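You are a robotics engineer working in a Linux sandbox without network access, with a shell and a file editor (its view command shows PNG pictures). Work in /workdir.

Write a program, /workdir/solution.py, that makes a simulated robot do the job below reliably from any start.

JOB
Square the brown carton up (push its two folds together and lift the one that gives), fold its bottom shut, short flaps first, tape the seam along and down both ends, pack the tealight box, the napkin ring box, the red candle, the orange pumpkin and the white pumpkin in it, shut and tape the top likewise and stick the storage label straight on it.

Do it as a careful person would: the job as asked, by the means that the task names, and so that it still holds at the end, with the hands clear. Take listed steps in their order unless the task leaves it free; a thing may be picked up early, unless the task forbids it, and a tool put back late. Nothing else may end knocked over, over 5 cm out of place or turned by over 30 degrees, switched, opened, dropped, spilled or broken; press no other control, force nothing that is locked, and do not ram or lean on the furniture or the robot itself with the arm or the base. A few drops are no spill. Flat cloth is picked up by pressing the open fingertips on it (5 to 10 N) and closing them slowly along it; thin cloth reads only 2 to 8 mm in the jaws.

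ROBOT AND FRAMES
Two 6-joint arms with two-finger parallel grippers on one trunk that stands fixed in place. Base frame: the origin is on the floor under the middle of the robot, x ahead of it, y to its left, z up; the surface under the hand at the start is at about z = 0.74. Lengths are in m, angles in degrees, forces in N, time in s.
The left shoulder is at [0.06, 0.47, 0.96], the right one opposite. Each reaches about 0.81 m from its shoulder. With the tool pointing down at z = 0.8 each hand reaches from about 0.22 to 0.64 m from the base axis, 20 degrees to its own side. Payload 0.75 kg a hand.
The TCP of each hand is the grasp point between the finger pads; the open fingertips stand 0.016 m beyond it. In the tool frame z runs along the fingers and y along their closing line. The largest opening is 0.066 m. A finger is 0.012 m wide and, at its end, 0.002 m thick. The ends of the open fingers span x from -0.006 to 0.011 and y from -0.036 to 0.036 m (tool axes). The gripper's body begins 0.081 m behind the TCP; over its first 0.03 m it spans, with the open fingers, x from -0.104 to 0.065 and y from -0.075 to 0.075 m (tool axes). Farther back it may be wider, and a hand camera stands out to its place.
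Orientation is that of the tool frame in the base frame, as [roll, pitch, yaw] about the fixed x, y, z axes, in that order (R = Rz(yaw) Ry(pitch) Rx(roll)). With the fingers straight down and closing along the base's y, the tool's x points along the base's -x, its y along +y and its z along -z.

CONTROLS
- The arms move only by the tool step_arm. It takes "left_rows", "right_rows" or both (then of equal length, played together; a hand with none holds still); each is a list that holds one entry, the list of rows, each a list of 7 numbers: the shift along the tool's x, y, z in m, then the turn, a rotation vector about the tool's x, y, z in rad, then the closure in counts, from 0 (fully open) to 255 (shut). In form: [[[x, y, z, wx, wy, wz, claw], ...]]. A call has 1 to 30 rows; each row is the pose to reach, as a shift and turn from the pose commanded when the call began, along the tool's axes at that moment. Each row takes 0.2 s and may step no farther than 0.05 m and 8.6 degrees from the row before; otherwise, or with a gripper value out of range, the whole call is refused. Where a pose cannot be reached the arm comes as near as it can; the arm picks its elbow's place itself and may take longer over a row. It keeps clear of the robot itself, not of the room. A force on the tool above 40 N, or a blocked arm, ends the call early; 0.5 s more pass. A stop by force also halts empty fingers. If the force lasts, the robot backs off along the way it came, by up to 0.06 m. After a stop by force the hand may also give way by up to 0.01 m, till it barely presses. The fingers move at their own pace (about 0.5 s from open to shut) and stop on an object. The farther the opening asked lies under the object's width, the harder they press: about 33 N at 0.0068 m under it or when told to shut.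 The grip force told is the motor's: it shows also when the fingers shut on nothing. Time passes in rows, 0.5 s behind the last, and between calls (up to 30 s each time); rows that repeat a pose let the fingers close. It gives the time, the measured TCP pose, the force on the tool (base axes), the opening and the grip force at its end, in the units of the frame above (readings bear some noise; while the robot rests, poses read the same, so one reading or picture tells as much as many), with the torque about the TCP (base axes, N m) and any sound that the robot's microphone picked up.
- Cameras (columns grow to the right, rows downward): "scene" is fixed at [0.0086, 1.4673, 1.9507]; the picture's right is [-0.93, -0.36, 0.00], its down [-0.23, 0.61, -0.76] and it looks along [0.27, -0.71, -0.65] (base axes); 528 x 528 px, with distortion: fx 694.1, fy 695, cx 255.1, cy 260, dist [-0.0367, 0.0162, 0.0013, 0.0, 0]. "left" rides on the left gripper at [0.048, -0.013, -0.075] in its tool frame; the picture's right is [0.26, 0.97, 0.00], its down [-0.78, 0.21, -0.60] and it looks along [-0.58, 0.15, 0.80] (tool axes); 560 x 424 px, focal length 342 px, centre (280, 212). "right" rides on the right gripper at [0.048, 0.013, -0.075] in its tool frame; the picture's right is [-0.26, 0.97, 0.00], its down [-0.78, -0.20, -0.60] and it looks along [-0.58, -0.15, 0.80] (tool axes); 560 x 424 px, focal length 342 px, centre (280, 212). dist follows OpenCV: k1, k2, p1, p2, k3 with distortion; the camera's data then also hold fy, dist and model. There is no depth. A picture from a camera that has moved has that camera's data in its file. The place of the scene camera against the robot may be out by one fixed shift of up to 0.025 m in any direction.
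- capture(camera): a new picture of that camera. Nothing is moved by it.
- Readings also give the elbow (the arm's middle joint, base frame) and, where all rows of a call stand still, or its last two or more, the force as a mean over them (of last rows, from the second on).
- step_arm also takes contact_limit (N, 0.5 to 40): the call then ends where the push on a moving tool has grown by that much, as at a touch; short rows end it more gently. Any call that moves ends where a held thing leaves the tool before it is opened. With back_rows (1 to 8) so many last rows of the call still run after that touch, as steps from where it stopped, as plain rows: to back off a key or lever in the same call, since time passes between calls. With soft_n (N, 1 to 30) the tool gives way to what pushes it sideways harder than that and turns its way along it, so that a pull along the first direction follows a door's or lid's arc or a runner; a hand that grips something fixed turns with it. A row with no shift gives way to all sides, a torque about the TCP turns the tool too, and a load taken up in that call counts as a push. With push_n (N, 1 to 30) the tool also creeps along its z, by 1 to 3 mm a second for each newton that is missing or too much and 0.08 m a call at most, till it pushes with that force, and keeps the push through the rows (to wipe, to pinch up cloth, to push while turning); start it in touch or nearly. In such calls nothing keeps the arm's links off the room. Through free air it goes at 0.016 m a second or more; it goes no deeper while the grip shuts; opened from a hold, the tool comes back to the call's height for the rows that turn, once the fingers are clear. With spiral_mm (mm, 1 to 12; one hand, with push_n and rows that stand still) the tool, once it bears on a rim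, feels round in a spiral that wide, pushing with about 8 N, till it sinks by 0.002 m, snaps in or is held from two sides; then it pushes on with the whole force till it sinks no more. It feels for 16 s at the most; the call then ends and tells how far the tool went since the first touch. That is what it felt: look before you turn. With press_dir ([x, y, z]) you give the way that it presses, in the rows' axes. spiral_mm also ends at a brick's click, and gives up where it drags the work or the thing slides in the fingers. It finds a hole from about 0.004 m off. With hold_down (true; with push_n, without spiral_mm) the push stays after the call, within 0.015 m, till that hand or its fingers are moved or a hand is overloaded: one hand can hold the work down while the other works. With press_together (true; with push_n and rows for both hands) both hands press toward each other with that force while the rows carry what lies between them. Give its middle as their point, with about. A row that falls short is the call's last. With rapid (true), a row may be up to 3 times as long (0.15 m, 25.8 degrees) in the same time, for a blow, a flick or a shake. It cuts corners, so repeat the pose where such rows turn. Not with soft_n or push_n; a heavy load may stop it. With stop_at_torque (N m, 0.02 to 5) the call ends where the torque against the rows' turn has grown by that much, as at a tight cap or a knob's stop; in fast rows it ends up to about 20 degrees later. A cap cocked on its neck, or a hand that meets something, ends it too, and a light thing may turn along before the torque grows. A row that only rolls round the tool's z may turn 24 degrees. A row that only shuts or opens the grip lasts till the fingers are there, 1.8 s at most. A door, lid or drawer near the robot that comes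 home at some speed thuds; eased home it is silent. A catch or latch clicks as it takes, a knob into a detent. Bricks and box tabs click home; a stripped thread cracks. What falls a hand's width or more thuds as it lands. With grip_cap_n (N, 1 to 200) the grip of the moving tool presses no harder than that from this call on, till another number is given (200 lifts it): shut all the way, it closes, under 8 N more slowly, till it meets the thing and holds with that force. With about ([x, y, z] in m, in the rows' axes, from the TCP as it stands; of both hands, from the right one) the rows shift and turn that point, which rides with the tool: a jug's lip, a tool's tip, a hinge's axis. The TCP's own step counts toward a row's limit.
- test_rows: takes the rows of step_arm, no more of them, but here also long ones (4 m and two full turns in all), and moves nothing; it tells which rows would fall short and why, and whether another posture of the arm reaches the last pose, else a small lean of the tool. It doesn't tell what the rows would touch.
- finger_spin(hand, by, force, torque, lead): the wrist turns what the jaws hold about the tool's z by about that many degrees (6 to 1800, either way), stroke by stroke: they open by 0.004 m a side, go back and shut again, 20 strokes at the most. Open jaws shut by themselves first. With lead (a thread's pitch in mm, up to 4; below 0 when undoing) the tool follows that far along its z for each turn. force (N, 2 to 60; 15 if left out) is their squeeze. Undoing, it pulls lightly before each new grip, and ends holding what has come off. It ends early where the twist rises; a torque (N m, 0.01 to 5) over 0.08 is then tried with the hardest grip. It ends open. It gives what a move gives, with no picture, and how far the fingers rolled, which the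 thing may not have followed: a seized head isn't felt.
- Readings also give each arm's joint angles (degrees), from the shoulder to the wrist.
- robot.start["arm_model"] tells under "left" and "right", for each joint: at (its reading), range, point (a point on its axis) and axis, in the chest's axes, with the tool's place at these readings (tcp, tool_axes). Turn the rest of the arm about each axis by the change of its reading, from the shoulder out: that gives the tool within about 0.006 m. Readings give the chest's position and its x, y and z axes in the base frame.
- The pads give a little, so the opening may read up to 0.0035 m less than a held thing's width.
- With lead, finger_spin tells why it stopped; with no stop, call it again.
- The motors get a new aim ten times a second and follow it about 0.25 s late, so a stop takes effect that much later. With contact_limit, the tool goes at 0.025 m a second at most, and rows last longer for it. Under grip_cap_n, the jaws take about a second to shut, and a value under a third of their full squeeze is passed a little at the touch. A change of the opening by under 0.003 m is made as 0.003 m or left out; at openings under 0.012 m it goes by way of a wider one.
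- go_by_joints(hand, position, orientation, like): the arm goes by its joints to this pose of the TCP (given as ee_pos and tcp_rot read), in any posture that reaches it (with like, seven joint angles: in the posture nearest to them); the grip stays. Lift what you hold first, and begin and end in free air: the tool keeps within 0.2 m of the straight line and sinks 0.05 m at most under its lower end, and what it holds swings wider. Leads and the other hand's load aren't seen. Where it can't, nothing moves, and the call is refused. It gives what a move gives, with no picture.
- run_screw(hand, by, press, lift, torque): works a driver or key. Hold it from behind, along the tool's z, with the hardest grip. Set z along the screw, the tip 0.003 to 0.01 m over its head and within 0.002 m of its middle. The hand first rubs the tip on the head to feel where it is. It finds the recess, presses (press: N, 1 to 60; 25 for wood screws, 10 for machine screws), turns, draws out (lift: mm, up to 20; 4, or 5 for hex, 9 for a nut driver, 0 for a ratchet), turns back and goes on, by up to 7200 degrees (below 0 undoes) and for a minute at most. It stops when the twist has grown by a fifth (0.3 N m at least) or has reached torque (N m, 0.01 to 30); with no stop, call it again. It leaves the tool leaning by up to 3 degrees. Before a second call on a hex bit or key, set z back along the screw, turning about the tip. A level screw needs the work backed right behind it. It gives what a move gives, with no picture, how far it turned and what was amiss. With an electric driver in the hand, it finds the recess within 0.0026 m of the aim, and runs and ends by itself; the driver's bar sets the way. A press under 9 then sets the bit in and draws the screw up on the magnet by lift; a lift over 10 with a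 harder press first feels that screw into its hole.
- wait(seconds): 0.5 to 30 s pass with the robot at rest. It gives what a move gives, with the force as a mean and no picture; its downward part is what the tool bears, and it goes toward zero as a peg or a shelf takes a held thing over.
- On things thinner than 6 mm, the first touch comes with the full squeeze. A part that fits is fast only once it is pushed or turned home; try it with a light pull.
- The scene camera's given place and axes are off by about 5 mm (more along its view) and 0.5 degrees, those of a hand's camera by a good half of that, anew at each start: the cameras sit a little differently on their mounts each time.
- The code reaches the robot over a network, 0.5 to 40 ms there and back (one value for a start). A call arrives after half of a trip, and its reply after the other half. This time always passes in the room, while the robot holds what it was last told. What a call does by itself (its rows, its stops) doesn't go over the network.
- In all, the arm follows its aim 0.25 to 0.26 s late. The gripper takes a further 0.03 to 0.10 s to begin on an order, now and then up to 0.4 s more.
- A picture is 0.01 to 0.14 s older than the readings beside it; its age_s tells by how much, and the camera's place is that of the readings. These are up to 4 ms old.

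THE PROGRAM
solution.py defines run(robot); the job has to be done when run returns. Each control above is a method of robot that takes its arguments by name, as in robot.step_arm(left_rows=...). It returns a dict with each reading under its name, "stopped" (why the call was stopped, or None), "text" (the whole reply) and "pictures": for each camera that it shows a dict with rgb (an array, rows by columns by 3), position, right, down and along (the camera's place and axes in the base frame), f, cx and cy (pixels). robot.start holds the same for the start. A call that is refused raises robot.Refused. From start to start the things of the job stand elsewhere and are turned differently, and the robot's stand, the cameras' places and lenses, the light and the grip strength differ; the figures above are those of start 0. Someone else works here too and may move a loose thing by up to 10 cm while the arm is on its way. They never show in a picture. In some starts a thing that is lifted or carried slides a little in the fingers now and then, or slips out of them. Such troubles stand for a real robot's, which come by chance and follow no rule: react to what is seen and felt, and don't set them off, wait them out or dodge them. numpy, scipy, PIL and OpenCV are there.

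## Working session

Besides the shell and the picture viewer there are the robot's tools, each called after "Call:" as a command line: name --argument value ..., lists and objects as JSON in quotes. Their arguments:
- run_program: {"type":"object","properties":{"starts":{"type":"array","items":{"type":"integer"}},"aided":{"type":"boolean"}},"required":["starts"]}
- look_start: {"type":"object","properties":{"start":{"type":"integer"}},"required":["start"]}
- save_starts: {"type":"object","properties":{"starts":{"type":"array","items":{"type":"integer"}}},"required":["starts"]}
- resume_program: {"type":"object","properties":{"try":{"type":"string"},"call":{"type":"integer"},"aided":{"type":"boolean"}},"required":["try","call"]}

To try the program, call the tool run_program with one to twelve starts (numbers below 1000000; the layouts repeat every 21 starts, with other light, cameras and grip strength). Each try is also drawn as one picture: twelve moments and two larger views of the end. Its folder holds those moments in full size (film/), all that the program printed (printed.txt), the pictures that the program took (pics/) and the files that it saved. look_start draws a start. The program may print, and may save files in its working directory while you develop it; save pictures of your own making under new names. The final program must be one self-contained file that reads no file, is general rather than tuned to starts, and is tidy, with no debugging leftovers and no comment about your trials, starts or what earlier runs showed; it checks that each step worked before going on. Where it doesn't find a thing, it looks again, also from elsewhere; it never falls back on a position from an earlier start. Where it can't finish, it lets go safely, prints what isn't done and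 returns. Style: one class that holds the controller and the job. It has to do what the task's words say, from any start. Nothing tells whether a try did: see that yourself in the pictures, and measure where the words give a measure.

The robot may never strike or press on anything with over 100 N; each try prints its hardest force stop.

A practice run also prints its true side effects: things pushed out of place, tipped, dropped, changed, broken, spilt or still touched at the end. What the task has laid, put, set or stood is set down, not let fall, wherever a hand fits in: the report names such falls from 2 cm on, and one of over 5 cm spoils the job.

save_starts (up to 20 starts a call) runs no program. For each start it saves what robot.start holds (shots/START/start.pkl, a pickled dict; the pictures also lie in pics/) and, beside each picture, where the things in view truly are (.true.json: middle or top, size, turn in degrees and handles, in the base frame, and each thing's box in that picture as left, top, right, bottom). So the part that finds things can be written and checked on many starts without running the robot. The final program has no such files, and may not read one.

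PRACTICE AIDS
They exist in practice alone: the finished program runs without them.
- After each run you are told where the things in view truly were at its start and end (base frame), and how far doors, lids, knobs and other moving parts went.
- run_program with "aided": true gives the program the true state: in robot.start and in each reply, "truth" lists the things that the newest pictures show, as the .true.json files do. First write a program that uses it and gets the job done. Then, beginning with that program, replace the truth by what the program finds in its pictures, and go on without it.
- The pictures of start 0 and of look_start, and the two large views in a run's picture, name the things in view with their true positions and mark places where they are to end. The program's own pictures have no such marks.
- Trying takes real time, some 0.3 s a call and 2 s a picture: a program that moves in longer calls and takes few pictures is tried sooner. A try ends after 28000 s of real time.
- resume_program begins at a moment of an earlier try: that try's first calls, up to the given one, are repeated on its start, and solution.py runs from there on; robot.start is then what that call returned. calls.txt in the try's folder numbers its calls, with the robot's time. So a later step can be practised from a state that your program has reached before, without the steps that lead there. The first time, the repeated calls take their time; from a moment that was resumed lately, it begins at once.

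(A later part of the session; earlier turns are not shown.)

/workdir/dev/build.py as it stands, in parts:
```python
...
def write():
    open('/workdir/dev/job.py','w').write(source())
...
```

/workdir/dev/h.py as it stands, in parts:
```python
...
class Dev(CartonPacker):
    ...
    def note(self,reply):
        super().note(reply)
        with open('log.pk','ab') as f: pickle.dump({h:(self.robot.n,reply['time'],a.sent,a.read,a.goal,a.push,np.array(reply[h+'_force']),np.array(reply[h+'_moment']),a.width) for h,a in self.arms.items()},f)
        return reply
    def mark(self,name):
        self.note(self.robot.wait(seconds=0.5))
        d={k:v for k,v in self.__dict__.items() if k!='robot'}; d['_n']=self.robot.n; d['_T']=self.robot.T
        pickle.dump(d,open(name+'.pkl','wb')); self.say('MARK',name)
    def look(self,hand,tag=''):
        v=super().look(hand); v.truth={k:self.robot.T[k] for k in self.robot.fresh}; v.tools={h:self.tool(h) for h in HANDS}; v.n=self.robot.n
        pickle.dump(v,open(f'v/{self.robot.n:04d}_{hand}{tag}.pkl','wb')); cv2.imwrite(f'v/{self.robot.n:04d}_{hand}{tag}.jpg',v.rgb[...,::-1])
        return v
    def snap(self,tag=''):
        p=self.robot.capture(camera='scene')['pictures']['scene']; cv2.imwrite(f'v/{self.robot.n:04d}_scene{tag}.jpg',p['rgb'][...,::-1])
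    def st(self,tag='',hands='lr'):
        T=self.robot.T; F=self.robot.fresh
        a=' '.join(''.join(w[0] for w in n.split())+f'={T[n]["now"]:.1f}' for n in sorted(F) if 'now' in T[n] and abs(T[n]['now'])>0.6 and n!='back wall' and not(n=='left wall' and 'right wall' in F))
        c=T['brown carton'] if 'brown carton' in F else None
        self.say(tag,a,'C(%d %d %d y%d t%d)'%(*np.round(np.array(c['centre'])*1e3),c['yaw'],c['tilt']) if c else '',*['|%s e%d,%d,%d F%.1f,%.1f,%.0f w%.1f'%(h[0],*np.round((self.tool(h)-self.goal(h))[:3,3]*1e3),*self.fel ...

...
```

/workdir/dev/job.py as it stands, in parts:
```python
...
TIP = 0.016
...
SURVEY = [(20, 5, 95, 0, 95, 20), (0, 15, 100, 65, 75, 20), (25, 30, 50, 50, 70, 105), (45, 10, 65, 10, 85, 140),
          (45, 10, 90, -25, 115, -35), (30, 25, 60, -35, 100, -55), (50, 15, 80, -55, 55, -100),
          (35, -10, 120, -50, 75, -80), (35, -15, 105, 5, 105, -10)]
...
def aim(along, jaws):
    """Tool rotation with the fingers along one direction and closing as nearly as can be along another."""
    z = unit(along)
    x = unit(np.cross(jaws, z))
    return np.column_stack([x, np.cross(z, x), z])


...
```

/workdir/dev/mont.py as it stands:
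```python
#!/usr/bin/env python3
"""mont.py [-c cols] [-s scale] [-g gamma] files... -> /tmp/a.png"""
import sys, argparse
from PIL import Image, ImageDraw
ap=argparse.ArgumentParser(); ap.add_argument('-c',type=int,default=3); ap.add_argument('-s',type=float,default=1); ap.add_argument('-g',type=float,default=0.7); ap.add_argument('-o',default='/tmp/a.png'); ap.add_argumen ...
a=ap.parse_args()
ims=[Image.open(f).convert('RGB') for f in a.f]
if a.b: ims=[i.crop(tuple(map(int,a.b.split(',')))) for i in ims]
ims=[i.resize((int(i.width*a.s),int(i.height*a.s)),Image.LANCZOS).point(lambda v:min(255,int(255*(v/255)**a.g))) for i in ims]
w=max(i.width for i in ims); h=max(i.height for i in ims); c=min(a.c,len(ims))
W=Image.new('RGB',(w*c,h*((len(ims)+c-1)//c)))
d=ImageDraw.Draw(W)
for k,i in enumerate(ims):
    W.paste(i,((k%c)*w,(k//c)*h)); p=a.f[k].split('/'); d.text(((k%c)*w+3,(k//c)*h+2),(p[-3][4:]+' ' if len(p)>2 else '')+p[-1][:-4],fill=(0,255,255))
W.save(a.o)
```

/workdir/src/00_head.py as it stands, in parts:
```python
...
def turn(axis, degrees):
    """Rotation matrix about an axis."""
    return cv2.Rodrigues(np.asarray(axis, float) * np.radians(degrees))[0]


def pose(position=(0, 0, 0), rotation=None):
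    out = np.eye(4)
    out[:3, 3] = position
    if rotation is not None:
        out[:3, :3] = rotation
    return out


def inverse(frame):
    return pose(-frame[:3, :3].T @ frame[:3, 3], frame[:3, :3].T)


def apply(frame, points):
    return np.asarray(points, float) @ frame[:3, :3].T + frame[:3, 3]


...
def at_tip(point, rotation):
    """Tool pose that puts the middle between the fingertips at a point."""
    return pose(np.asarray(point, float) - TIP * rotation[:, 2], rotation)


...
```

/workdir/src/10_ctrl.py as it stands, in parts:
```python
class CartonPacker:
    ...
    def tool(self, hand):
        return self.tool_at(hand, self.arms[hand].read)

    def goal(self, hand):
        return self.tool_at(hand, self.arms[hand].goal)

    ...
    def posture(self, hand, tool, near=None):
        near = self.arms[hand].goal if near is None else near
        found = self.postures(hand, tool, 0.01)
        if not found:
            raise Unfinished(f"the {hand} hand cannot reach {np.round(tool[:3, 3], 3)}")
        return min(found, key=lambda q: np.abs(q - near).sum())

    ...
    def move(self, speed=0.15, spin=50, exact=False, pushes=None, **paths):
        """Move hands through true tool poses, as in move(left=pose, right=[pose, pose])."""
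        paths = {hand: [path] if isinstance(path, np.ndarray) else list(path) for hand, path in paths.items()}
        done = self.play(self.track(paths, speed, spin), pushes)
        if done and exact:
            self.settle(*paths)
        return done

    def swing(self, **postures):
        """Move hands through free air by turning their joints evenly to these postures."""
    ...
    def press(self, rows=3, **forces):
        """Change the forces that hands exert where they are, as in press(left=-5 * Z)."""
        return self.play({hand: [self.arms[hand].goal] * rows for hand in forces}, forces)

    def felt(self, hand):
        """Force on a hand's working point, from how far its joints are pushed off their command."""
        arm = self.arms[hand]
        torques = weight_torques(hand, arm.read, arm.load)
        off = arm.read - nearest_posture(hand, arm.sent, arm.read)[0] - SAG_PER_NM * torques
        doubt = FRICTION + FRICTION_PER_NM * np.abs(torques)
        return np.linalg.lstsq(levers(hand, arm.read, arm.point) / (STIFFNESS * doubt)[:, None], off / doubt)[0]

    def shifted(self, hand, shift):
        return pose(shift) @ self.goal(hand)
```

Call:
resume_program --try "005_start5" --call 39 --aided true

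```text
start 5: the program ran to its end; ended at 68 s after 22 calls; force stops 0; side effects: decor carton is still touched; decor carton right is still touched; decor carton back is still touched; decor carton left is still touched; picture: runs/011_start5/film.png
truly, at the start (base frame, m): brown carton middle [0.45, -0.015, 0.742], turned -90.0 degrees; tealight box middle [0.5, 0.196, 0.758], turned 86.0 degrees; brown carton inside top [0.4, -0.015, 0.828], turned -90.0 degrees; napkin ring box middle [0.525, 0.389, 0.76], turned -142.0 degrees; red candle middle [0.638, 0.074, 0.761], turned 150.0 degrees; orange pumpkin middle [0.412, 0.186, 0.762], turned -51.0 degrees; white pumpkin middle [0.377, 0.388, 0.762], turned 151.0 degrees; storage label middle [0.675, -0.44, 0.815], turned -90.0 degrees; brown carton back bottom flap middle [0.351, -0.185, 0.752], turned to 0.0 degrees (shut 90.0, open 0.0); brown carton front bottom flap middle [0.351, -0.015, 0.742], turned to 0.0 degrees (shut 90.0, open 0.0); brown carton right bottom flap middle [0.355, -0.22, 0.745], turned to -0.0 degrees (shut 90.0, open 0.0); brown carton left bottom flap middle [0.355, 0.02, 0.749], turned to 0.0 degrees (shut 90.0, open 0.0); brown carton back wall middle [0.45, -0.185, 0.752], turned to 178.0 degrees (shut 90.0, open 0.0); brown carton left wall middle [0.45, 0.02, 0.749], turned to 2.0 degrees (shut 90.0, open 0.0); brown carton right wall middle [0.45, -0.22, 0.745], turned to 2.0 degrees (shut 90.0, open 0.0); brown carton back top flap middle [0.549, -0.185, 0.752], turned to 0.0 degrees (shut 90.0, open 0.0)
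truly, at the end (base frame, m): brown carton middle [0.449, -0.011, 0.743], turned -90.0 degrees; tealight box middle [0.5, 0.196, 0.758], turned 86.0 degrees; brown carton inside top [0.399, -0.012, 0.829], turned -90.0 degrees; napkin ring box middle [0.525, 0.389, 0.76], turned -142.0 degrees; red candle middle [0.638, 0.074, 0.761], turned 150.0 degrees; orange pumpkin middle [0.412, 0.186, 0.762], turned -51.0 degrees; white pumpkin middle [0.377, 0.388, 0.762], turned 151.0 degrees; storage label middle [0.675, -0.44, 0.815], turned -90.0 degrees; brown carton right wall middle [0.45, -0.216, 0.754], turned to 8.4 degrees (shut 90.0, open 0.0); brown carton left wall middle [0.449, 0.025, 0.759], turned to 8.4 degrees (shut 90.0, open 0.0); brown carton back wall middle [0.45, -0.179, 0.771], turned to 171.6 degrees (shut 90.0, open 0.0); brown carton right bottom flap middle [0.355, -0.216, 0.754], turned to -0.0 degrees (shut 90.0, open 0.0); brown carton right top flap middle [0.545, -0.215, 0.755], turned to -0.0 degrees (shut 90.0, open 0.0); brown carton left top flap middle [0.544, 0.025, 0.76], turned to 0.0 degrees (shut 90.0, open 0.0); brown carton left bottom flap middle [0.354, 0.025, 0.759], turned to 0.0 degrees (shut 90.0, open 0.0); brown carton back bottom flap middle [0.351, -0.18, 0.77], turned to 0.0 degrees (shut 90.0, open 0.0)
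truly, parts that move: brown carton back bottom flap turns from 90 (shut) to 0 (open) degrees: 0 at the start, 0 to 0 on the way, 0 at the end; brown carton front bottom flap turns from 90 (shut) to 0 (open) degrees: 0 at the start, 0 to 0 on the way, 0 at the end; brown carton right bottom flap turns from 90 (shut) to 0 (open) degrees: -0 at the start, -0 to -0 on the way, -0 at the end; brown carton left bottom flap turns from 90 (shut) to 0 (open) degrees: 0 at the start, 0 to 0 on the way, 0 at the end; brown carton back wall turns from 90 (shut) to 0 (open) degrees: 178 at the start, 171.6 to 178 on the way, 171.6 at the end; brown carton left wall turns from 90 (shut) to 0 (open) degrees: 2 at the start, 2 to 8.4 on the way, 8.4 at the end; brown carton right wall turns from 90 (shut) to 0 (open) degrees: 2 at the start, 2 to 8.4 on the way, 8.4 at the end; brown carton back top flap turns from 90 (shut) to 0 (open) degrees: 0 at the start, 0 to 0 on the way, 0 at the end
resumed 39 48.0 48.0
[45 56s] 0.006 rw=2.0 C(450 -15 742 y-90 t0) |l e2,-1,3 F-0.3,0.4,-6 w65.9 |r e3,1,2 F-0.6,-0.2,2 w65.9
[0.0019 0.1332 0.0085] [ 0.0027 -0.3043  0.0081]
[46 56s] 0.002 rw=2.0 C(450 -15 742 y-90 t0) |l e2,-1,2 F-0.2,0.3,-5 w65.9 |r e3,0,3 F-0.8,-0.3,1 w65.9
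[0.0021 0.1333 0.0036] [ 0.0028 -0.3046  0.0044]
[47 57s] -0.002 rw=2.0 C(450 -15 742 y-90 t0) |l e2,-1,3 F-0.2,0.3,-8 w65.9 |r e3,0,3 F-0.9,-0.3,-0 w65.9
[0.0022 0.133  0.0012] [ 0.0026 -0.3046  0.0006]
[48 58s] -0.006 rw=2.0 C(450 -15 742 y-90 t0) |l e2,-1,7 F-1.8,1.9,-4 w65.9 |r e3,0,5 F-2.2,-0.9,-2 w65.9
[0.0025 0.1329 0.0011] [ 0.0031 -0.3048 -0.0007]
[54 64s] 4N rw=2.0 C(450 -10 742 y-90 t0) |l e3,-2,3 F-0.6,4.8,-2 w65.9 |r e-2,5,-1 F0.1,-2.7,-5 w65.9
[0.0028 0.1223 0.0012] [-0.0013 -0.2853  0.0076]
[55 65s] lift rw=2.0 C(449 -11 747 y-90 t2) |l e2,-2,3 F-0.6,4.8,1 w65.9 |r e-3,5,-2 F1.3,-2.3,-4 w65.9
[56 66s] 8 rw=4.0 C(449 -11 746 y-90 t1) |l e3,-2,3 F-0.4,8.4,-3 w65.9 |r e-3,5,-1 F0.4,-6.6,-13 w65.9
[0.0027 0.1216 0.001 ] [-0.0025 -0.2855  0.0259]
[57 67s] 12 rw=8.4 C(449 -11 743 y-90 t0) |l e3,-3,3 F0.1,11.9,-5 w65.9 |r e-2,6,0 F0.1,-10.6,-13 w66.1
[0.0028 0.1213 0.001 ] [-0.0014 -0.2846  0.0266]
[61 68s] MARK up
```

```bash
cd /workdir
cat > solution.py <<'E'
import sys; sys.path.insert(0,'/workdir/dev')
from h import *
def run(robot):
    J=Dev(robot,'011_start5/up'); F=J.flat
    def lf(p,t): return F@at_tip(p,turn(X,-t)@aim(-Z,X))
    P=J.arms['right'].point
    def rt(p,t):
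        R=turn(X,t)@aim(-Z,Y); return F@pose(np.array(p)-R@P,R)
    def tip(h): return apply(inverse(F)@J.tool(h),J.arms[h].point)
    def B(th): return np.array([0,-0.116-0.17*np.cos(np.radians(th))-0.004,0.003+0.17*np.sin(np.radians(th))])
    def to(th,f):
        J.move(left=J.goal('left'),right=rt(B(th),18),speed=0.05,pushes=dict(left=-f*Y,right=f*Y)); J.st(th)
    for th,f in ((12,5),(20,3),(30,3),(40,2),(50,2),(60,2)): to(th,f)
    J.look('right'); J.look('left'); J.snap()
    J.mark('60')
    for th,f in ((55,1),(50,0),(45,0),(40,0)): to(th,f)
    J.move(right=J.shifted('right',[0,-0.06,0.0]),speed=0.05); J.st('off')
    for k in range(3): J.note(J.robot.wait(seconds=5)); J.st()
    J.look('right'); J.snap()
E
```

```text
(no output)
```

Call:
resume_program --try "011_start5" --call 61 --aided true

```text
start 5: the program ran to its end; ended at 98 s after 20 calls; force stops 0; side effects: none; picture: runs/012_start5/film.png
truly, at the start (base frame, m): brown carton middle [0.45, -0.015, 0.742], turned -90.0 degrees; tealight box middle [0.5, 0.196, 0.758], turned 86.0 degrees; brown carton inside top [0.4, -0.015, 0.828], turned -90.0 degrees; napkin ring box middle [0.525, 0.389, 0.76], turned -142.0 degrees; red candle middle [0.638, 0.074, 0.761], turned 150.0 degrees; orange pumpkin middle [0.412, 0.186, 0.762], turned -51.0 degrees; white pumpkin middle [0.377, 0.388, 0.762], turned 151.0 degrees; storage label middle [0.675, -0.44, 0.815], turned -90.0 degrees; brown carton back bottom flap middle [0.351, -0.185, 0.752], turned to 0.0 degrees (shut 90.0, open 0.0); brown carton front bottom flap middle [0.351, -0.015, 0.742], turned to 0.0 degrees (shut 90.0, open 0.0); brown carton right bottom flap middle [0.355, -0.22, 0.745],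 turned to -0.0 degrees (shut 90.0, open 0.0); brown carton left bottom flap middle [0.355, 0.02, 0.749], turned to 0.0 degrees (shut 90.0, open 0.0); brown carton back wall middle [0.45, -0.185, 0.752], turned to 178.0 degrees (shut 90.0, open 0.0); brown carton left wall middle [0.45, 0.02, 0.749], turned to 2.0 degrees (shut 90.0, open 0.0); brown carton right wall middle [0.45, -0.22, 0.745], turned to 2.0 degrees (shut 90.0, open 0.0); brown carton back top flap middle [0.549, -0.185, 0.752], turned to 0.0 degrees (shut 90.0, open 0.0)
truly, at the end (base frame, m): brown carton middle [0.45, -0.013, 0.742], turned -90.0 degrees; tealight box middle [0.5, 0.196, 0.758], turned 86.0 degrees; napkin ring box middle [0.525, 0.389, 0.76], turned -142.0 degrees; red candle middle [0.638, 0.074, 0.761], turned 150.0 degrees; orange pumpkin middle [0.412, 0.186, 0.762], turned -51.0 degrees; white pumpkin middle [0.377, 0.388, 0.762], turned 151.0 degrees; storage label middle [0.675, -0.44, 0.815], turned -90.0 degrees; brown carton left wall middle [0.45, 0.025, 0.768], turned to 15.3 degrees (shut 90.0, open 0.0); brown carton left top flap middle [0.545, 0.025, 0.768], turned to 0.0 degrees (shut 90.0, open 0.0); brown carton left bottom flap middle [0.355, 0.025, 0.768], turned to 0.0 degrees (shut 90.0, open 0.0); brown carton right wall middle [0.451, -0.216, 0.764], turned to 15.3 degrees (shut 90.0, open 0.0); brown carton back wall middle [0.451, -0.177, 0.791], turned to 164.7 degrees (shut 90.0, open 0.0); brown carton front top flap middle [0.549, -0.013, 0.742], turned to 0.1 degrees (shut 90.0, open 0.0); brown carton front bottom flap middle [0.351, -0.014, 0.742], turned to 0.3 degrees (shut 90.0, open 0.0); brown carton right bottom flap middle [0.356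, -0.216, 0.764], turned to -0.0 degrees (shut 90.0, open 0.0); brown carton right top flap middle [0.546, -0.216, 0.764], turned to -0.0 degrees (shut 90.0, open 0.0)
truly, parts that move: brown carton back bottom flap turns from 90 (shut) to 0 (open) degrees: 0 at the start, 0 to 0 on the way, 0 at the end; brown carton front bottom flap turns from 90 (shut) to 0 (open) degrees: 0 at the start, 0 to 0.3 on the way, 0.3 at the end; brown carton right bottom flap turns from 90 (shut) to 0 (open) degrees: -0 at the start, -0 to -0 on the way, -0 at the end; brown carton left bottom flap turns from 90 (shut) to 0 (open) degrees: 0 at the start, 0 to 0 on the way, 0 at the end; brown carton back wall turns from 90 (shut) to 0 (open) degrees: 178 at the start, 119.8 to 178 on the way, 164.7 at the end; brown carton left wall turns from 90 (shut) to 0 (open) degrees: 2 at the start, 2 to 60.2 on the way, 15.3 at the end; brown carton right wall turns from 90 (shut) to 0 (open) degrees: 2 at the start, 2 to 60.2 on the way, 15.3 at the end; brown carton back top flap turns from 90 (shut) to 0 (open) degrees: 0 at the start, 0 to 0 on the way, 0 at the end
resumed 61 68.0 68.0
[62 69s] 12 rw=9.8 C(450 -11 745 y-90 t1) |l e3,-3,3 F-0.0,5.0,-5 w65.9 |r e-1,3,-1 F-0.5,-4.6,-8 w65.9
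[63 70s] 20 rw=8.7 C(450 -11 752 y-90 t4) |l e3,-2,3 F0.1,3.0,-2 w65.9 |r e0,-2,-1 F0.4,-3.3,-7 w65.9
[64 71s] 30 rw=8.6 C(451 -10 760 y-89 t8) |l e3,-2,3 F-0.1,3.2,-1 w65.9 |r e3,-9,-1 F0.8,-4.8,-12 w65.9
[65 72s] 40 rw=11.5 C(453 -10 765 y-89 t10) |l e3,-2,3 F0.0,2.2,-4 w65.9 |r e9,-19,-2 F2.3,-5.6,-9 w65.9
[66 74s] 50 rw=48.3 C(451 -13 744 y-90 t0) |l e3,-2,3 F-0.3,2.5,-1 w65.9 |r e0,-1,-1 F1.8,-1.3,-5 w65.9
[67 75s] 60 rw=60.2 C(451 -13 743 y-90 t0) |l e3,-2,3 F-0.3,2.5,-1 w65.9 |r e0,2,0 F0.5,-1.5,1 w65.9
[71 76s] MARK 60
[72 77s] 55 rw=55.0 C(450 -13 743 y-90 t1) |l e3,-2,3 F-0.8,2.1,4 w65.9 |r e-1,1,-1 F-1.4,-1.2,-4 w65.9
[73 78s] 50 rw=47.0 C(450 -13 744 y-90 t1) |l e3,-2,3 F-0.3,0.6,-0 w65.9 |r e0,-3,-2 F0.0,-0.5,-5 w65.9
[74 79s] 45 rw=41.8 C(450 -13 744 y-90 t1) |l e3,-2,3 F-0.3,0.6,-0 w65.9 |r e-1,-3,-3 F0.3,-0.2,-5 w65.9
[75 80s] 40 rw=37.0 C(450 -13 743 y-90 t1) |l e3,-2,3 F-0.3,0.6,-0 w65.9 |r e-1,-2,-2 F0.5,-0.0,-0 w65.9
[76 81s] off rw=15.3 C(450 -13 742 y-90 t0) |l e3,-2,3 F-0.5,0.8,0 w65.9 |r e0,-1,-2 F0.8,0.2,-3 w65.9
[77 87s]  rw=15.3 C(450 -13 742 y-90 t0) |l e3,-2,3 F-0.5,0.8,0 w65.9 |r e-1,-1,-2 F0.9,0.2,-3 w65.9
[78 92s]  rw=15.3 C(450 -13 742 y-90 t0) |l e3,-2,3 F-0.5,0.8,0 w65.9 |r e-1,-1,-2 F0.9,0.2,-3 w65.9
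[79 98s]  rw=15.3 C(450 -13 742 y-90 t0) |l e3,-2,3 F-0.5,0.8,0 w65.9 |r e-1,-1,-2 F0.8,0.2,-3 w65.9
```

```bash
cd /workdir && cat > solution.py <<'E'
import sys; sys.path.insert(0,'/workdir/dev')
from h import *
def run(robot):
    J=Dev(robot,'012_start5/60'); F=J.flat
    PL=J.arms['left'].point=np.array([-0.005,0,TIP])
    def lf(p,t):
        R=turn(X,-t)@aim(-Z,X); return F@pose(np.array(p)-R@PL,R)
    P=J.arms['right'].point
    def rt(p,t):
        R=turn(X,t)@aim(-Z,Y); return F@pose(np.array(p)-R@P,R)
    def to(th,ph,ya,f):
        A=np.array([0,ya,0.005]); D=A+turn(X,ph)@Y*0.238; B=A-turn(X,ph-th)@Y*0.171
        J.move(left=lf(D,24+ph/6),right=rt(B,18+ph/2),speed=0.05,pushes=dict(left=-f*Y,right=f*Y)); J.st(th)
    for a in ((60,10,-0.118,2.5),(65,25,-0.11,2.5),(90,40,-0.09,2.5),(105,50,-0.07,2.5),(120,60,-0.05,2.5),(135,67,-0.03,2.5)): to(*a)
    J.look('right'); J.look('left'); J.snap()
    J.mark('135')
    for a in ((120,60,-0.05,1.5),(105,45,-0.07,1),(90,20,-0.09,1),(80,0,-0.1,0.5),(70,0,-0.1,0.3)): to(*a)
    J.move(right=J.shifted('right',[0,-0.08,0.0]),speed=0.05); J.st('off')
    J.note(J.robot.wait(seconds=5)); J.st()
    J.look('right'); J.snap()
E
```

```text
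(no output)
```

Call:
resume_program --try "012_start5" --call 71 --aided true

```text
start 5: the program ran to its end; ended at 103 s after 19 calls; force stops 0; side effects: decor lights is still touched; picture: runs/013_start5/film.png
truly, at the start (base frame, m): brown carton middle [0.45, -0.015, 0.742], turned -90.0 degrees; tealight box middle [0.5, 0.196, 0.758], turned 86.0 degrees; brown carton inside top [0.4, -0.015, 0.828], turned -90.0 degrees; napkin ring box middle [0.525, 0.389, 0.76], turned -142.0 degrees; red candle middle [0.638, 0.074, 0.761], turned 150.0 degrees; orange pumpkin middle [0.412, 0.186, 0.762], turned -51.0 degrees; white pumpkin middle [0.377, 0.388, 0.762], turned 151.0 degrees; storage label middle [0.675, -0.44, 0.815], turned -90.0 degrees; brown carton back bottom flap middle [0.351, -0.185, 0.752], turned to 0.0 degrees (shut 90.0, open 0.0); brown carton front bottom flap middle [0.351, -0.015, 0.742], turned to 0.0 degrees (shut 90.0, open 0.0); brown carton right bottom flap middle [0.355, -0.22, 0.745], turned to -0.0 degrees (shut 90.0, open 0.0); brown carton left bottom flap middle [0.355, 0.02, 0.749], turned to 0.0 degrees (shut 90.0, open 0.0); brown carton back wall middle [0.45, -0.185, 0.752], turned to 178.0 degrees (shut 90.0, open 0.0); brown carton left wall middle [0.45, 0.02, 0.749], turned to 2.0 degrees (shut 90.0, open 0.0); brown carton right wall middle [0.45, -0.22, 0.745], turned to 2.0 degrees (shut 90.0, open 0.0); brown carton back top flap middle [0.549, -0.185, 0.752], turned to 0.0 degrees (shut 90.0, open 0.0)
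truly, at the end (base frame, m): brown carton inside top [0.399, 0.006, 0.828], turned -90.0 degrees; napkin ring box middle [0.525, 0.389, 0.76], turned -142.0 degrees; red candle middle [0.638, 0.074, 0.761], turned 150.0 degrees; orange pumpkin middle [0.412, 0.186, 0.762], turned -51.0 degrees; white pumpkin middle [0.377, 0.388, 0.762], turned 151.0 degrees; storage label middle [0.675, -0.44, 0.815], turned -90.0 degrees; brown carton left wall middle [0.449, 0.046, 0.773], turned to 19.2 degrees (shut 90.0, open 0.0); brown carton left bottom flap middle [0.354, 0.046, 0.773], turned to 0.4 degrees (shut 90.0, open 0.0); brown carton left top flap middle [0.544, 0.045, 0.773], turned to 0.4 degrees (shut 90.0, open 0.0); brown carton back wall middle [0.448, -0.155, 0.801], turned to 160.8 degrees (shut 90.0, open 0.0); brown carton front bottom flap middle [0.35, 0.006, 0.742], turned to 0.0 degrees (shut 90.0, open 0.0); brown carton right wall middle [0.448, -0.195, 0.77], turned to 19.2 degrees (shut 90.0, open 0.0); brown carton front top flap middle [0.547, 0.005, 0.742], turned to 0.0 degrees (shut 90.0, open 0.0); brown carton back top flap middle [0.547, -0.155, 0.801], turned to 0.3 degrees (shut 90.0, open 0.0); brown carton back bottom flap middle [0.349, -0.154, 0.801], turned to 0.2 degrees (shut 90.0, open 0.0); brown carton right top flap middle [0.543, -0.196, 0.77], turned to 0.1 degrees (shut 90.0, open 0.0)
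truly, parts that move: brown carton back bottom flap turns from 90 (shut) to 0 (open) degrees: 0 at the start, 0 to 0.2 on the way, 0.2 at the end; brown carton front bottom flap turns from 90 (shut) to 0 (open) degrees: 0 at the start, 0 to 0 on the way, 0 at the end; brown carton right bottom flap turns from 90 (shut) to 0 (open) degrees: -0 at the start, -0 to 0.5 on the way, 0.5 at the end; brown carton left bottom flap turns from 90 (shut) to 0 (open) degrees: 0 at the start, 0 to 0.4 on the way, 0.4 at the end; brown carton back wall turns from 90 (shut) to 0 (open) degrees: 178 at the start, 113.7 to 178 on the way, 160.8 at the end; brown carton left wall turns from 90 (shut) to 0 (open) degrees: 2 at the start, 2 to 66.3 on the way, 19.2 at the end; brown carton right wall turns from 90 (shut) to 0 (open) degrees: 2 at the start, 2 to 66.3 on the way, 19.2 at the end; brown carton back top flap turns from 90 (shut) to 0 (open) degrees: 0 at the start, 0 to 0.3 on the way, 0.3 at the end
resumed 71 75.8 75.8
[72 77s] 60 rw=60.8 C(446 -13 763 y-89 t10) |l e-3,-1,-3 F1.4,0.5,-5 w65.9 |r e-2,5,-2 F0.5,-0.7,-11 w65.9
[73 79s] 65 rw=66.3 C(447 -14 793 y-89 t25) |l e-2,-3,-1 F1.4,0.7,-5 w65.9 |r e-3,5,-1 F-1.1,-1.6,-7 w65.9
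[74 81s] 90 rw=22.0 C(448 1 772 y-90 t15) |l e-9,-11,1 F1.0,-1.3,-5 w65.9 |r e-7,10,-1 F0.2,0.2,-2 w65.9
[75 82s] 105 rw=19.2 C(448 6 742 y-90 t0) |l e-9,-9,1 F1.6,-1.5,-6 w65.9 |r e-6,10,0 F0.8,0.5,-1 w65.9
[76 84s] 120 rw=19.2 C(448 6 742 y-90 t0) |l e-9,-9,2 F2.2,-2.3,-6 w65.9 |r e-8,9,1 F-0.9,-1.0,-3 w65.9
[77 85s] 135 rw=19.2 C(448 6 742 y-90 t0) |l e-9,-10,3 F0.8,-0.9,-7 w65.9 |r e-8,9,0 F-0.2,-0.5,-3 w65.9
[81 86s] MARK 135
[82 88s] 120 rw=19.2  |l e-5,-6,2 F-1.0,1.1,5 w65.9 |r e-5,6,-1 F-0.2,0.1,0 w65.9
[83 89s] 105 rw=19.2  |l e-3,-4,0 F0.9,-1.2,-1 w65.9 |r e-3,4,0 F0.2,-0.1,2 w65.9
[84 92s] 90 rw=19.2  |l e-2,-5,2 F0.1,-0.4,-2 w65.9 |r e-3,5,1 F0.4,0.3,1 w65.9
[85 94s] 80 rw=19.2  |l e-1,-5,3 F-1.5,1.3,4 w65.9 |r e-1,2,0 F0.0,-0.3,4 w65.9
[86 95s] 70 rw=19.2  |l e-1,-5,3 F-1.0,0.6,3 w65.9 |r e-1,1,-2 F0.2,0.3,-3 w65.9
[87 98s] off rw=19.2  |l e-1,-5,2 F-1.3,0.9,4 w65.9 |r e-1,1,-2 F0.2,0.3,-2 w65.9
[88 103s]  rw=19.2  |l e-1,-5,2 F-1.3,0.9,4 w65.9 |r e-1,1,-2 F0.3,0.4,-3 w65.9
```

```bash
cd /workdir && python3 - <<'E'
s=open('solution.py').read()
s=s.replace("lf(D,24+ph/6),right=rt(B,18+ph/2)","lf(D,24+ph/3),right=rt(B,18+ph*0.9)")
s=s.replace("((60,10,-0.118,2.5),(65,25,-0.11,2.5),(90,40,-0.09,2.5),(105,50,-0.07,2.5),(120,60,-0.05,2.5),(135,67,-0.03,2.5))","((62,10,-0.118,3),(70,25,-0.11,3),(80,32,-0.1,3),(90,40,-0.09,3),(105,48,-0.07,3),(120,54,-0.05,3),(135,60,-0.03,3))")
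s=s.replace("((120,60,-0.05,1.5),(105,45,-0.07,1),(90,20,-0.09,1),(80,0,-0.1,0.5),(70,0,-0.1,0.3))","((125,50,-0.05,2),(115,40,-0.07,2),(105,25,-0.09,1.5),(95,10,-0.1,1),(85,10,-0.1,0.5))")
s=s.replace("J.move(right=J.shifted('right',[0,-0.08,0.0]),speed=0.05)","J.move(right=J.shifted('right',[0,-0.08,0.0]),left=J.shifted('left',[0,0.06,0.05]),speed=0.05)")
open('solution.py','w').write(s)
E
```

```text
(no output)
```

Call:
resume_program --try "012_start5" --call 71 --aided true

```text
start 5: the program ran to its end; ended at 102 s after 20 calls; force stops 0; side effects: none; picture: runs/014_start5/film.png
truly, at the start (base frame, m): brown carton middle [0.45, -0.015, 0.742], turned -90.0 degrees; tealight box middle [0.5, 0.196, 0.758], turned 86.0 degrees; brown carton inside top [0.4, -0.015, 0.828], turned -90.0 degrees; napkin ring box middle [0.525, 0.389, 0.76], turned -142.0 degrees; red candle middle [0.638, 0.074, 0.761], turned 150.0 degrees; orange pumpkin middle [0.412, 0.186, 0.762], turned -51.0 degrees; white pumpkin middle [0.377, 0.388, 0.762], turned 151.0 degrees; storage label middle [0.675, -0.44, 0.815], turned -90.0 degrees; brown carton back bottom flap middle [0.351, -0.185, 0.752], turned to 0.0 degrees (shut 90.0, open 0.0); brown carton front bottom flap middle [0.351, -0.015, 0.742], turned to 0.0 degrees (shut 90.0, open 0.0); brown carton right bottom flap middle [0.355, -0.22, 0.745], turned to -0.0 degrees (shut 90.0, open 0.0); brown carton left bottom flap middle [0.355, 0.02, 0.749], turned to 0.0 degrees (shut 90.0, open 0.0); brown carton back wall middle [0.45, -0.185, 0.752], turned to 178.0 degrees (shut 90.0, open 0.0); brown carton left wall middle [0.45, 0.02, 0.749], turned to 2.0 degrees (shut 90.0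, open 0.0); brown carton right wall middle [0.45, -0.22, 0.745], turned to 2.0 degrees (shut 90.0, open 0.0); brown carton back top flap middle [0.549, -0.185, 0.752], turned to 0.0 degrees (shut 90.0, open 0.0)
truly, at the end (base frame, m): brown carton middle [0.449, -0.012, 0.742], turned -92.0 degrees; napkin ring box middle [0.525, 0.389, 0.76], turned -142.0 degrees; white pumpkin middle [0.377, 0.388, 0.762], turned 151.0 degrees; storage label middle [0.675, -0.44, 0.815], turned -90.0 degrees; brown carton left wall middle [0.452, 0.091, 0.827], turned to 77.5 degrees (shut 90.0, open 0.0); brown carton right wall middle [0.445, -0.152, 0.826], turned to 77.5 degrees (shut 90.0, open 0.0); brown carton left bottom flap middle [0.357, 0.094, 0.827], turned to 0.0 degrees (shut 90.0, open 0.0); brown carton left top flap middle [0.547, 0.088, 0.827], turned to 0.0 degrees (shut 90.0, open 0.0); brown carton right top flap middle [0.539, -0.155, 0.826], turned to 0.0 degrees (shut 90.0, open 0.0); brown carton right bottom flap middle [0.35, -0.149, 0.826], turned to -0.0 degrees (shut 90.0, open 0.0); brown carton back wall middle [0.448, -0.049, 0.911], turned to 102.5 degrees (shut 90.0, open 0.0); brown carton back top flap middle [0.547, -0.052, 0.911], turned to 0.1 degrees (shut 90.0, open 0.0); brown carton back bottom flap middle [0.349, -0.046, 0.911], turned to 0.1 degrees (shut 90.0, open 0.0); brown carton front bottom flap middle [0.35, -0.009, 0.742], turned to 0.2 degrees (shut 90.0, open 0.0); brown carton front top flap middle [0.548, -0.015, 0.742], turned to 0.2 degrees (shut 90.0, open 0.0); red tape gun middle [0.429, -0.456, 0.769], turned 10.0 degrees
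truly, parts that move: brown carton back bottom flap turns from 90 (shut) to 0 (open) degrees: 0 at the start, 0 to 0.1 on the way, 0.1 at the end; brown carton front bottom flap turns from 90 (shut) to 0 (open) degrees: 0 at the start, 0 to 0.3 on the way, 0.2 at the end; brown carton right bottom flap turns from 90 (shut) to 0 (open) degrees: -0 at the start, -0 to -0 on the way, -0 at the end; brown carton left bottom flap turns from 90 (shut) to 0 (open) degrees: 0 at the start, 0 to 0 on the way, 0 at the end; brown carton back wall turns from 90 (shut) to 0 (open) degrees: 178 at the start, 45 to 178 on the way, 102.5 at the end; brown carton left wall turns from 90 (shut) to 0 (open) degrees: 2 at the start, 2 to 135 on the way, 77.5 at the end; brown carton right wall turns from 90 (shut) to 0 (open) degrees: 2 at the start, 2 to 135 on the way, 77.5 at the end; brown carton back top flap turns from 90 (shut) to 0 (open) degrees: 0 at the start, 0 to 0.1 on the way, 0.1 at the end
resumed 71 75.8 75.8
[72 77s] 62 rw=64.5 C(446 -15 763 y-89 t10) |l e-4,-3,-2 F1.8,0.1,-5 w65.9 |r e-2,5,1 F0.1,-1.1,-11 w65.9
[73 79s] 70 rw=72.1 C(446 -16 793 y-89 t26) |l e-3,-4,-1 F2.5,-0.8,-8 w65.9 |r e-3,4,0 F-0.5,-2.0,-3 w65.9
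[74 80s] 80 rw=81.9 C(445 -13 806 y-89 t33) |l e-3,-5,0 F1.3,0.3,-7 w65.9 |r e-4,4,-1 F-0.6,-2.2,-3 w65.9
[75 82s] 90 rw=92.5 C(444 -11 820 y-89 t41) |l e-4,-5,1 F1.2,0.9,-3 w65.9 |r e-6,6,-1 F-0.9,-1.6,-4 w65.9
[76 83s] 105 rw=108.5 C(443 -6 832 y-88 t49) |l e-6,-7,0 F1.6,-0.9,-8 w65.9 |r e-5,5,1 F-0.7,-2.5,-2 w65.9
[77 85s] 120 rw=124.4 C(442 4 841 y-88 t56) |l e-7,-9,2 F1.6,-1.1,-2 w65.9 |r e-6,6,0 F0.3,-1.2,0 w65.9
[78 86s] 135 rw=135.0 C(442 19 846 y-91 t61) |l e-4,-3,-1 F0.6,1.4,-6 w65.9 |r e-2,0,-4 F-3.0,-6.0,-4 w65.9
[82 87s] MARK 135
[83 88s] 125 rw=128.8 C(441 12 835 y-91 t51) |l e-6,-7,1 F-0.0,0.2,3 w65.9 |r e-5,6,-1 F-0.8,-1.0,2 w65.9
[84 90s] 115 rw=118.6 C(441 7 821 y-91 t42) |l e-4,-6,1 F-1.2,1.7,4 w65.9 |r e-5,6,-2 F1.4,0.5,4 w65.9
[85 91s] 105 rw=106.3 C(445 4 795 y-90 t26) |l e-3,-4,2 F-0.9,1.7,7 w65.9 |r e0,0,-2 F1.6,-0.3,2 w65.9
[86 93s] 95 rw=94.7 C(455 -14 761 y-90 t9) |l e5,8,-2 F-0.5,3.9,7 w65.9 |r e13,-16,-2 F2.3,-3.2,-2 w65.9
[87 94s] 85 rw=81.3 C(449 -12 742 y-92 t0) |l e-2,-2,-1 F-0.0,0.1,1 w65.9 |r e0,1,1 F1.0,0.6,-1 w65.9
[88 96s] off rw=77.5 C(449 -12 742 y-92 t0) |l e-2,-2,0 F1.1,-1.0,6 w65.9 |r e-2,1,-2 F0.6,0.4,-2 w65.9
[89 102s]  rw=77.5 C(449 -12 742 y-92 t0) |l e-2,-2,0 F0.8,-0.7,7 w65.9 |r e-2,1,-2 F0.6,0.4,-2 w65.9
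```

```bash
cd /workdir && python3 dev/mont.py -c 3 -s 0.9 runs/014_start5/v/*.jpg
```

```text
(no output)
```

View /tmp/a.png

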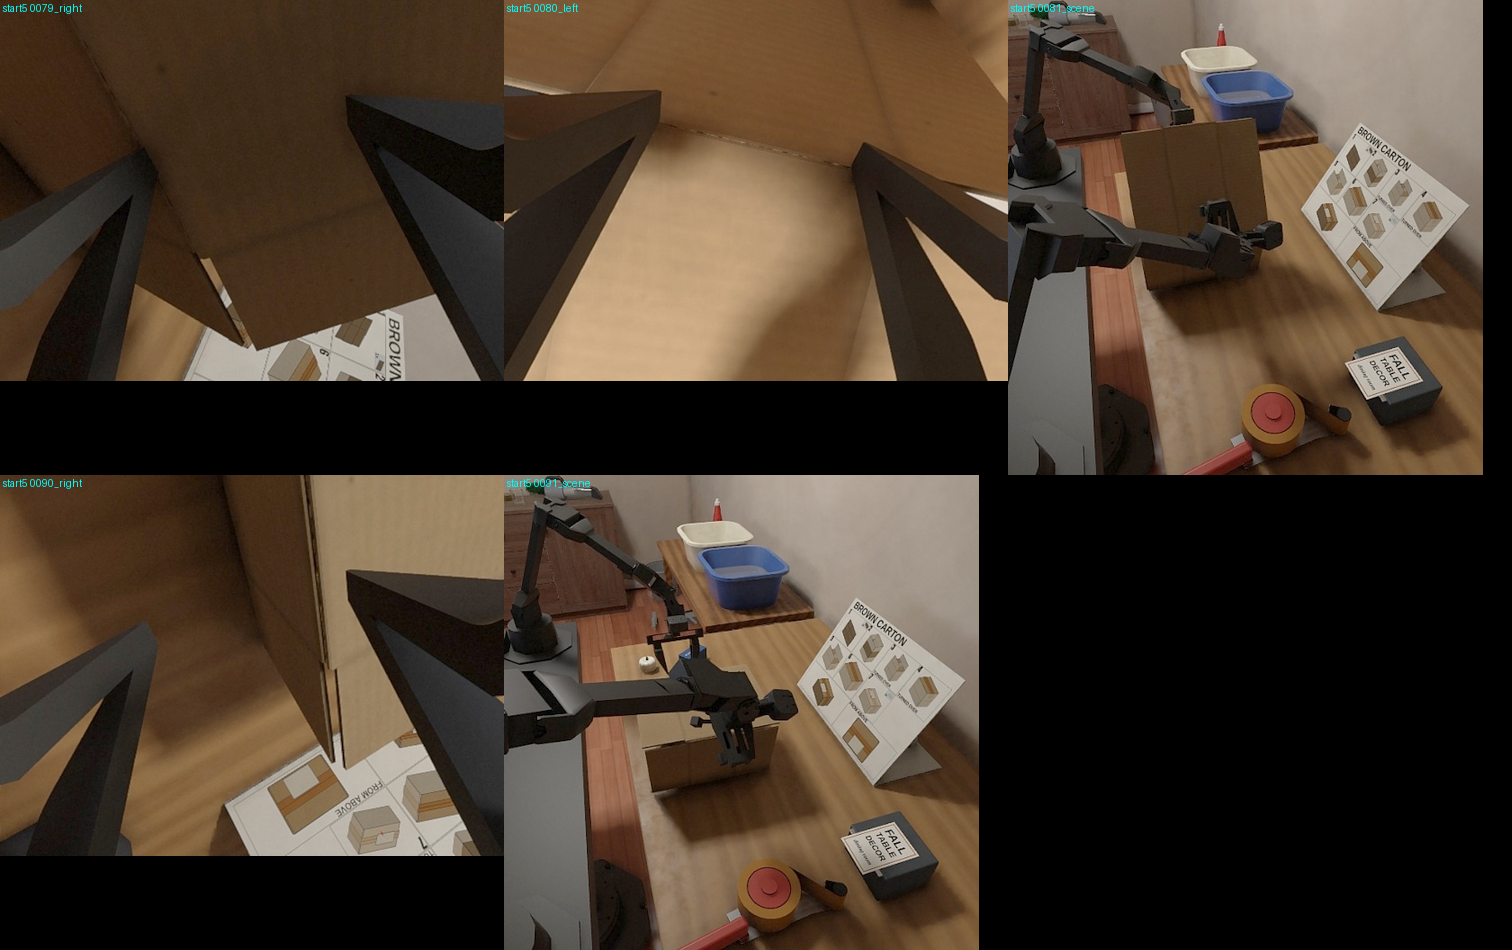

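```bash
cd /workdir
cat > solution.py <<'E'
import sys; sys.path.insert(0,'/workdir/dev')
from h import *
def run(robot):
    J=Dev(robot,'005_start5/cal'); F=J.flat
    def go(**k): J.swing(**{h:J.posture(h,T,np.radians(SURVEY[0])) for h,T in k.items()})
    G=pose([0.34-0.0014,-0.489+0.007,0.769],turn(Z,10))
    m=J.arms['right'].mount
    for c,at,down in (((0.23,-0.01,0.13),(0.23,-0.02,0),X),((0.27,0.09,0.10),(0.23,-0.02,0),Z),((0.15,-0.12,0.10),(0.23,-0.02,0),Z),((0.26,-0.13,0.09),(0.23,-0.02,0),Z),((0.1,0,0.25),(0.11,0,0),X),((0.31,-0.02,0.11),(0.23,-0.02,0),-Z)):
        C=G@pose(c,aim(np.subtract(at,c),down))
        try: go(right=pose([0,0,0.05])@C@inverse(m)); J.move(right=C@inverse(m))
        except Unfinished as e: print(e); continue
        J.look('right'); J.move(right=J.shifted('right',[0,0,0.05]))
    print([t for k,t in J.robot.T.items() if 'tape' in k])
E
```

```text
(no output)
```

Call:
resume_program --try "005_start5" --call 39 --aided true

```text
start 5: the program ran to its end; ended at 68 s after 16 calls; force stops 0; side effects: none; picture: runs/015_start5/film.png
truly, at the start (base frame, m): brown carton middle [0.45, -0.015, 0.742], turned -90.0 degrees; tealight box middle [0.5, 0.196, 0.758], turned 86.0 degrees; brown carton inside top [0.4, -0.015, 0.828], turned -90.0 degrees; napkin ring box middle [0.525, 0.389, 0.76], turned -142.0 degrees; red candle middle [0.638, 0.074, 0.761], turned 150.0 degrees; orange pumpkin middle [0.412, 0.186, 0.762], turned -51.0 degrees; white pumpkin middle [0.377, 0.388, 0.762], turned 151.0 degrees; storage label middle [0.675, -0.44, 0.815], turned -90.0 degrees; brown carton back bottom flap middle [0.351, -0.185, 0.752], turned to 0.0 degrees (shut 90.0, open 0.0); brown carton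 front bottom flap middle [0.351, -0.015, 0.742], turned to 0.0 degrees (shut 90.0, open 0.0); brown carton right bottom flap middle [0.355, -0.22, 0.745], turned to -0.0 degrees (shut 90.0, open 0.0); brown carton left bottom flap middle [0.355, 0.02, 0.749], turned to 0.0 degrees (shut 90.0, open 0.0); brown carton back wall middle [0.45, -0.185, 0.752], turned to 178.0 degrees (shut 90.0, open 0.0); brown carton left wall middle [0.45, 0.02, 0.749], turned to 2.0 degrees (shut 90.0, open 0.0); brown carton right wall middle [0.45, -0.22, 0.745], turned to 2.0 degrees (shut 90.0, open 0.0); brown carton back top flap middle [0.549, -0.185, 0.752], turned to 0.0 degrees (shut 90.0, open 0.0)
truly, at the end (base frame, m): brown carton middle [0.45, -0.015, 0.742], turned -90.0 degrees; tealight box middle [0.5, 0.196, 0.758], turned 86.0 degrees; brown carton inside top [0.4, -0.015, 0.828], turned -90.0 degrees; napkin ring box middle [0.525, 0.389, 0.76], turned -142.0 degrees; red candle middle [0.638, 0.074, 0.761], turned 150.0 degrees; orange pumpkin middle [0.412, 0.186, 0.762], turned -51.0 degrees; white pumpkin middle [0.377, 0.388, 0.762], turned 151.0 degrees; storage label middle [0.675, -0.44, 0.815], turned -90.0 degrees; red tape gun middle [0.429, -0.456, 0.769], turned 10.0 degrees; label feeder middle [0.701, -0.44, 0.777], turned -90.0 degrees; brown carton right wall middle [0.45, -0.22, 0.745], turned to 2.0 degrees (shut 90.0, open 0.0); brown carton right bottom flap middle [0.355, -0.22, 0.745], turned to -0.0 degrees (shut 90.0, open 0.0); brown carton right top flap middle [0.545, -0.22, 0.745], turned to -0.0 degrees (shut 90.0, open 0.0); brown carton back wall middle [0.45, -0.185, 0.752], turned to 178.0 degrees (shut 90.0, open 0.0);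 brown carton back bottom flap middle [0.351, -0.185, 0.752], turned to 0.0 degrees (shut 90.0, open 0.0); brown carton back top flap middle [0.549, -0.185, 0.752], turned to 0.0 degrees (shut 90.0, open 0.0)
truly, parts that move: brown carton back bottom flap turns from 90 (shut) to 0 (open) degrees: 0 at the start, 0 to 0 on the way, 0 at the end; brown carton front bottom flap turns from 90 (shut) to 0 (open) degrees: 0 at the start, 0 to 0 on the way, 0 at the end; brown carton right bottom flap turns from 90 (shut) to 0 (open) degrees: -0 at the start, -0 to -0 on the way, -0 at the end; brown carton left bottom flap turns from 90 (shut) to 0 (open) degrees: 0 at the start, 0 to 0 on the way, 0 at the end; brown carton back wall turns from 90 (shut) to 0 (open) degrees: 178 at the start, 178 to 178 on the way, 178 at the end; brown carton left wall turns from 90 (shut) to 0 (open) degrees: 2 at the start, 2 to 2 on the way, 2 at the end; brown carton right wall turns from 90 (shut) to 0 (open) degrees: 2 at the start, 2 to 2 on the way, 2 at the end; brown carton back top flap turns from 90 (shut) to 0 (open) degrees: 0 at the start, 0 to 0 on the way, 0 at the end
resumed 39 48.0 48.0
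the right hand cannot reach [ 0.562 -0.461  0.86 ]
the right hand cannot reach [ 0.591 -0.459  0.86 ]
[{'name': 'red tape gun', 'centre': [0.429, -0.456, 0.769], 'size': [0.307, 0.125, 0.058], 'yaw': 10.0, 'tilt': 0, 'foot_top_z': [0.74, 0.798], 'handles': [[0.34, -0.489, 0.769]]}]
```

```bash
cd /workdir && python3 dev/mont.py -c 3 -s 1 -g 0.6 runs/015_start5/v/*.jpg
```

```text
(no output)
```

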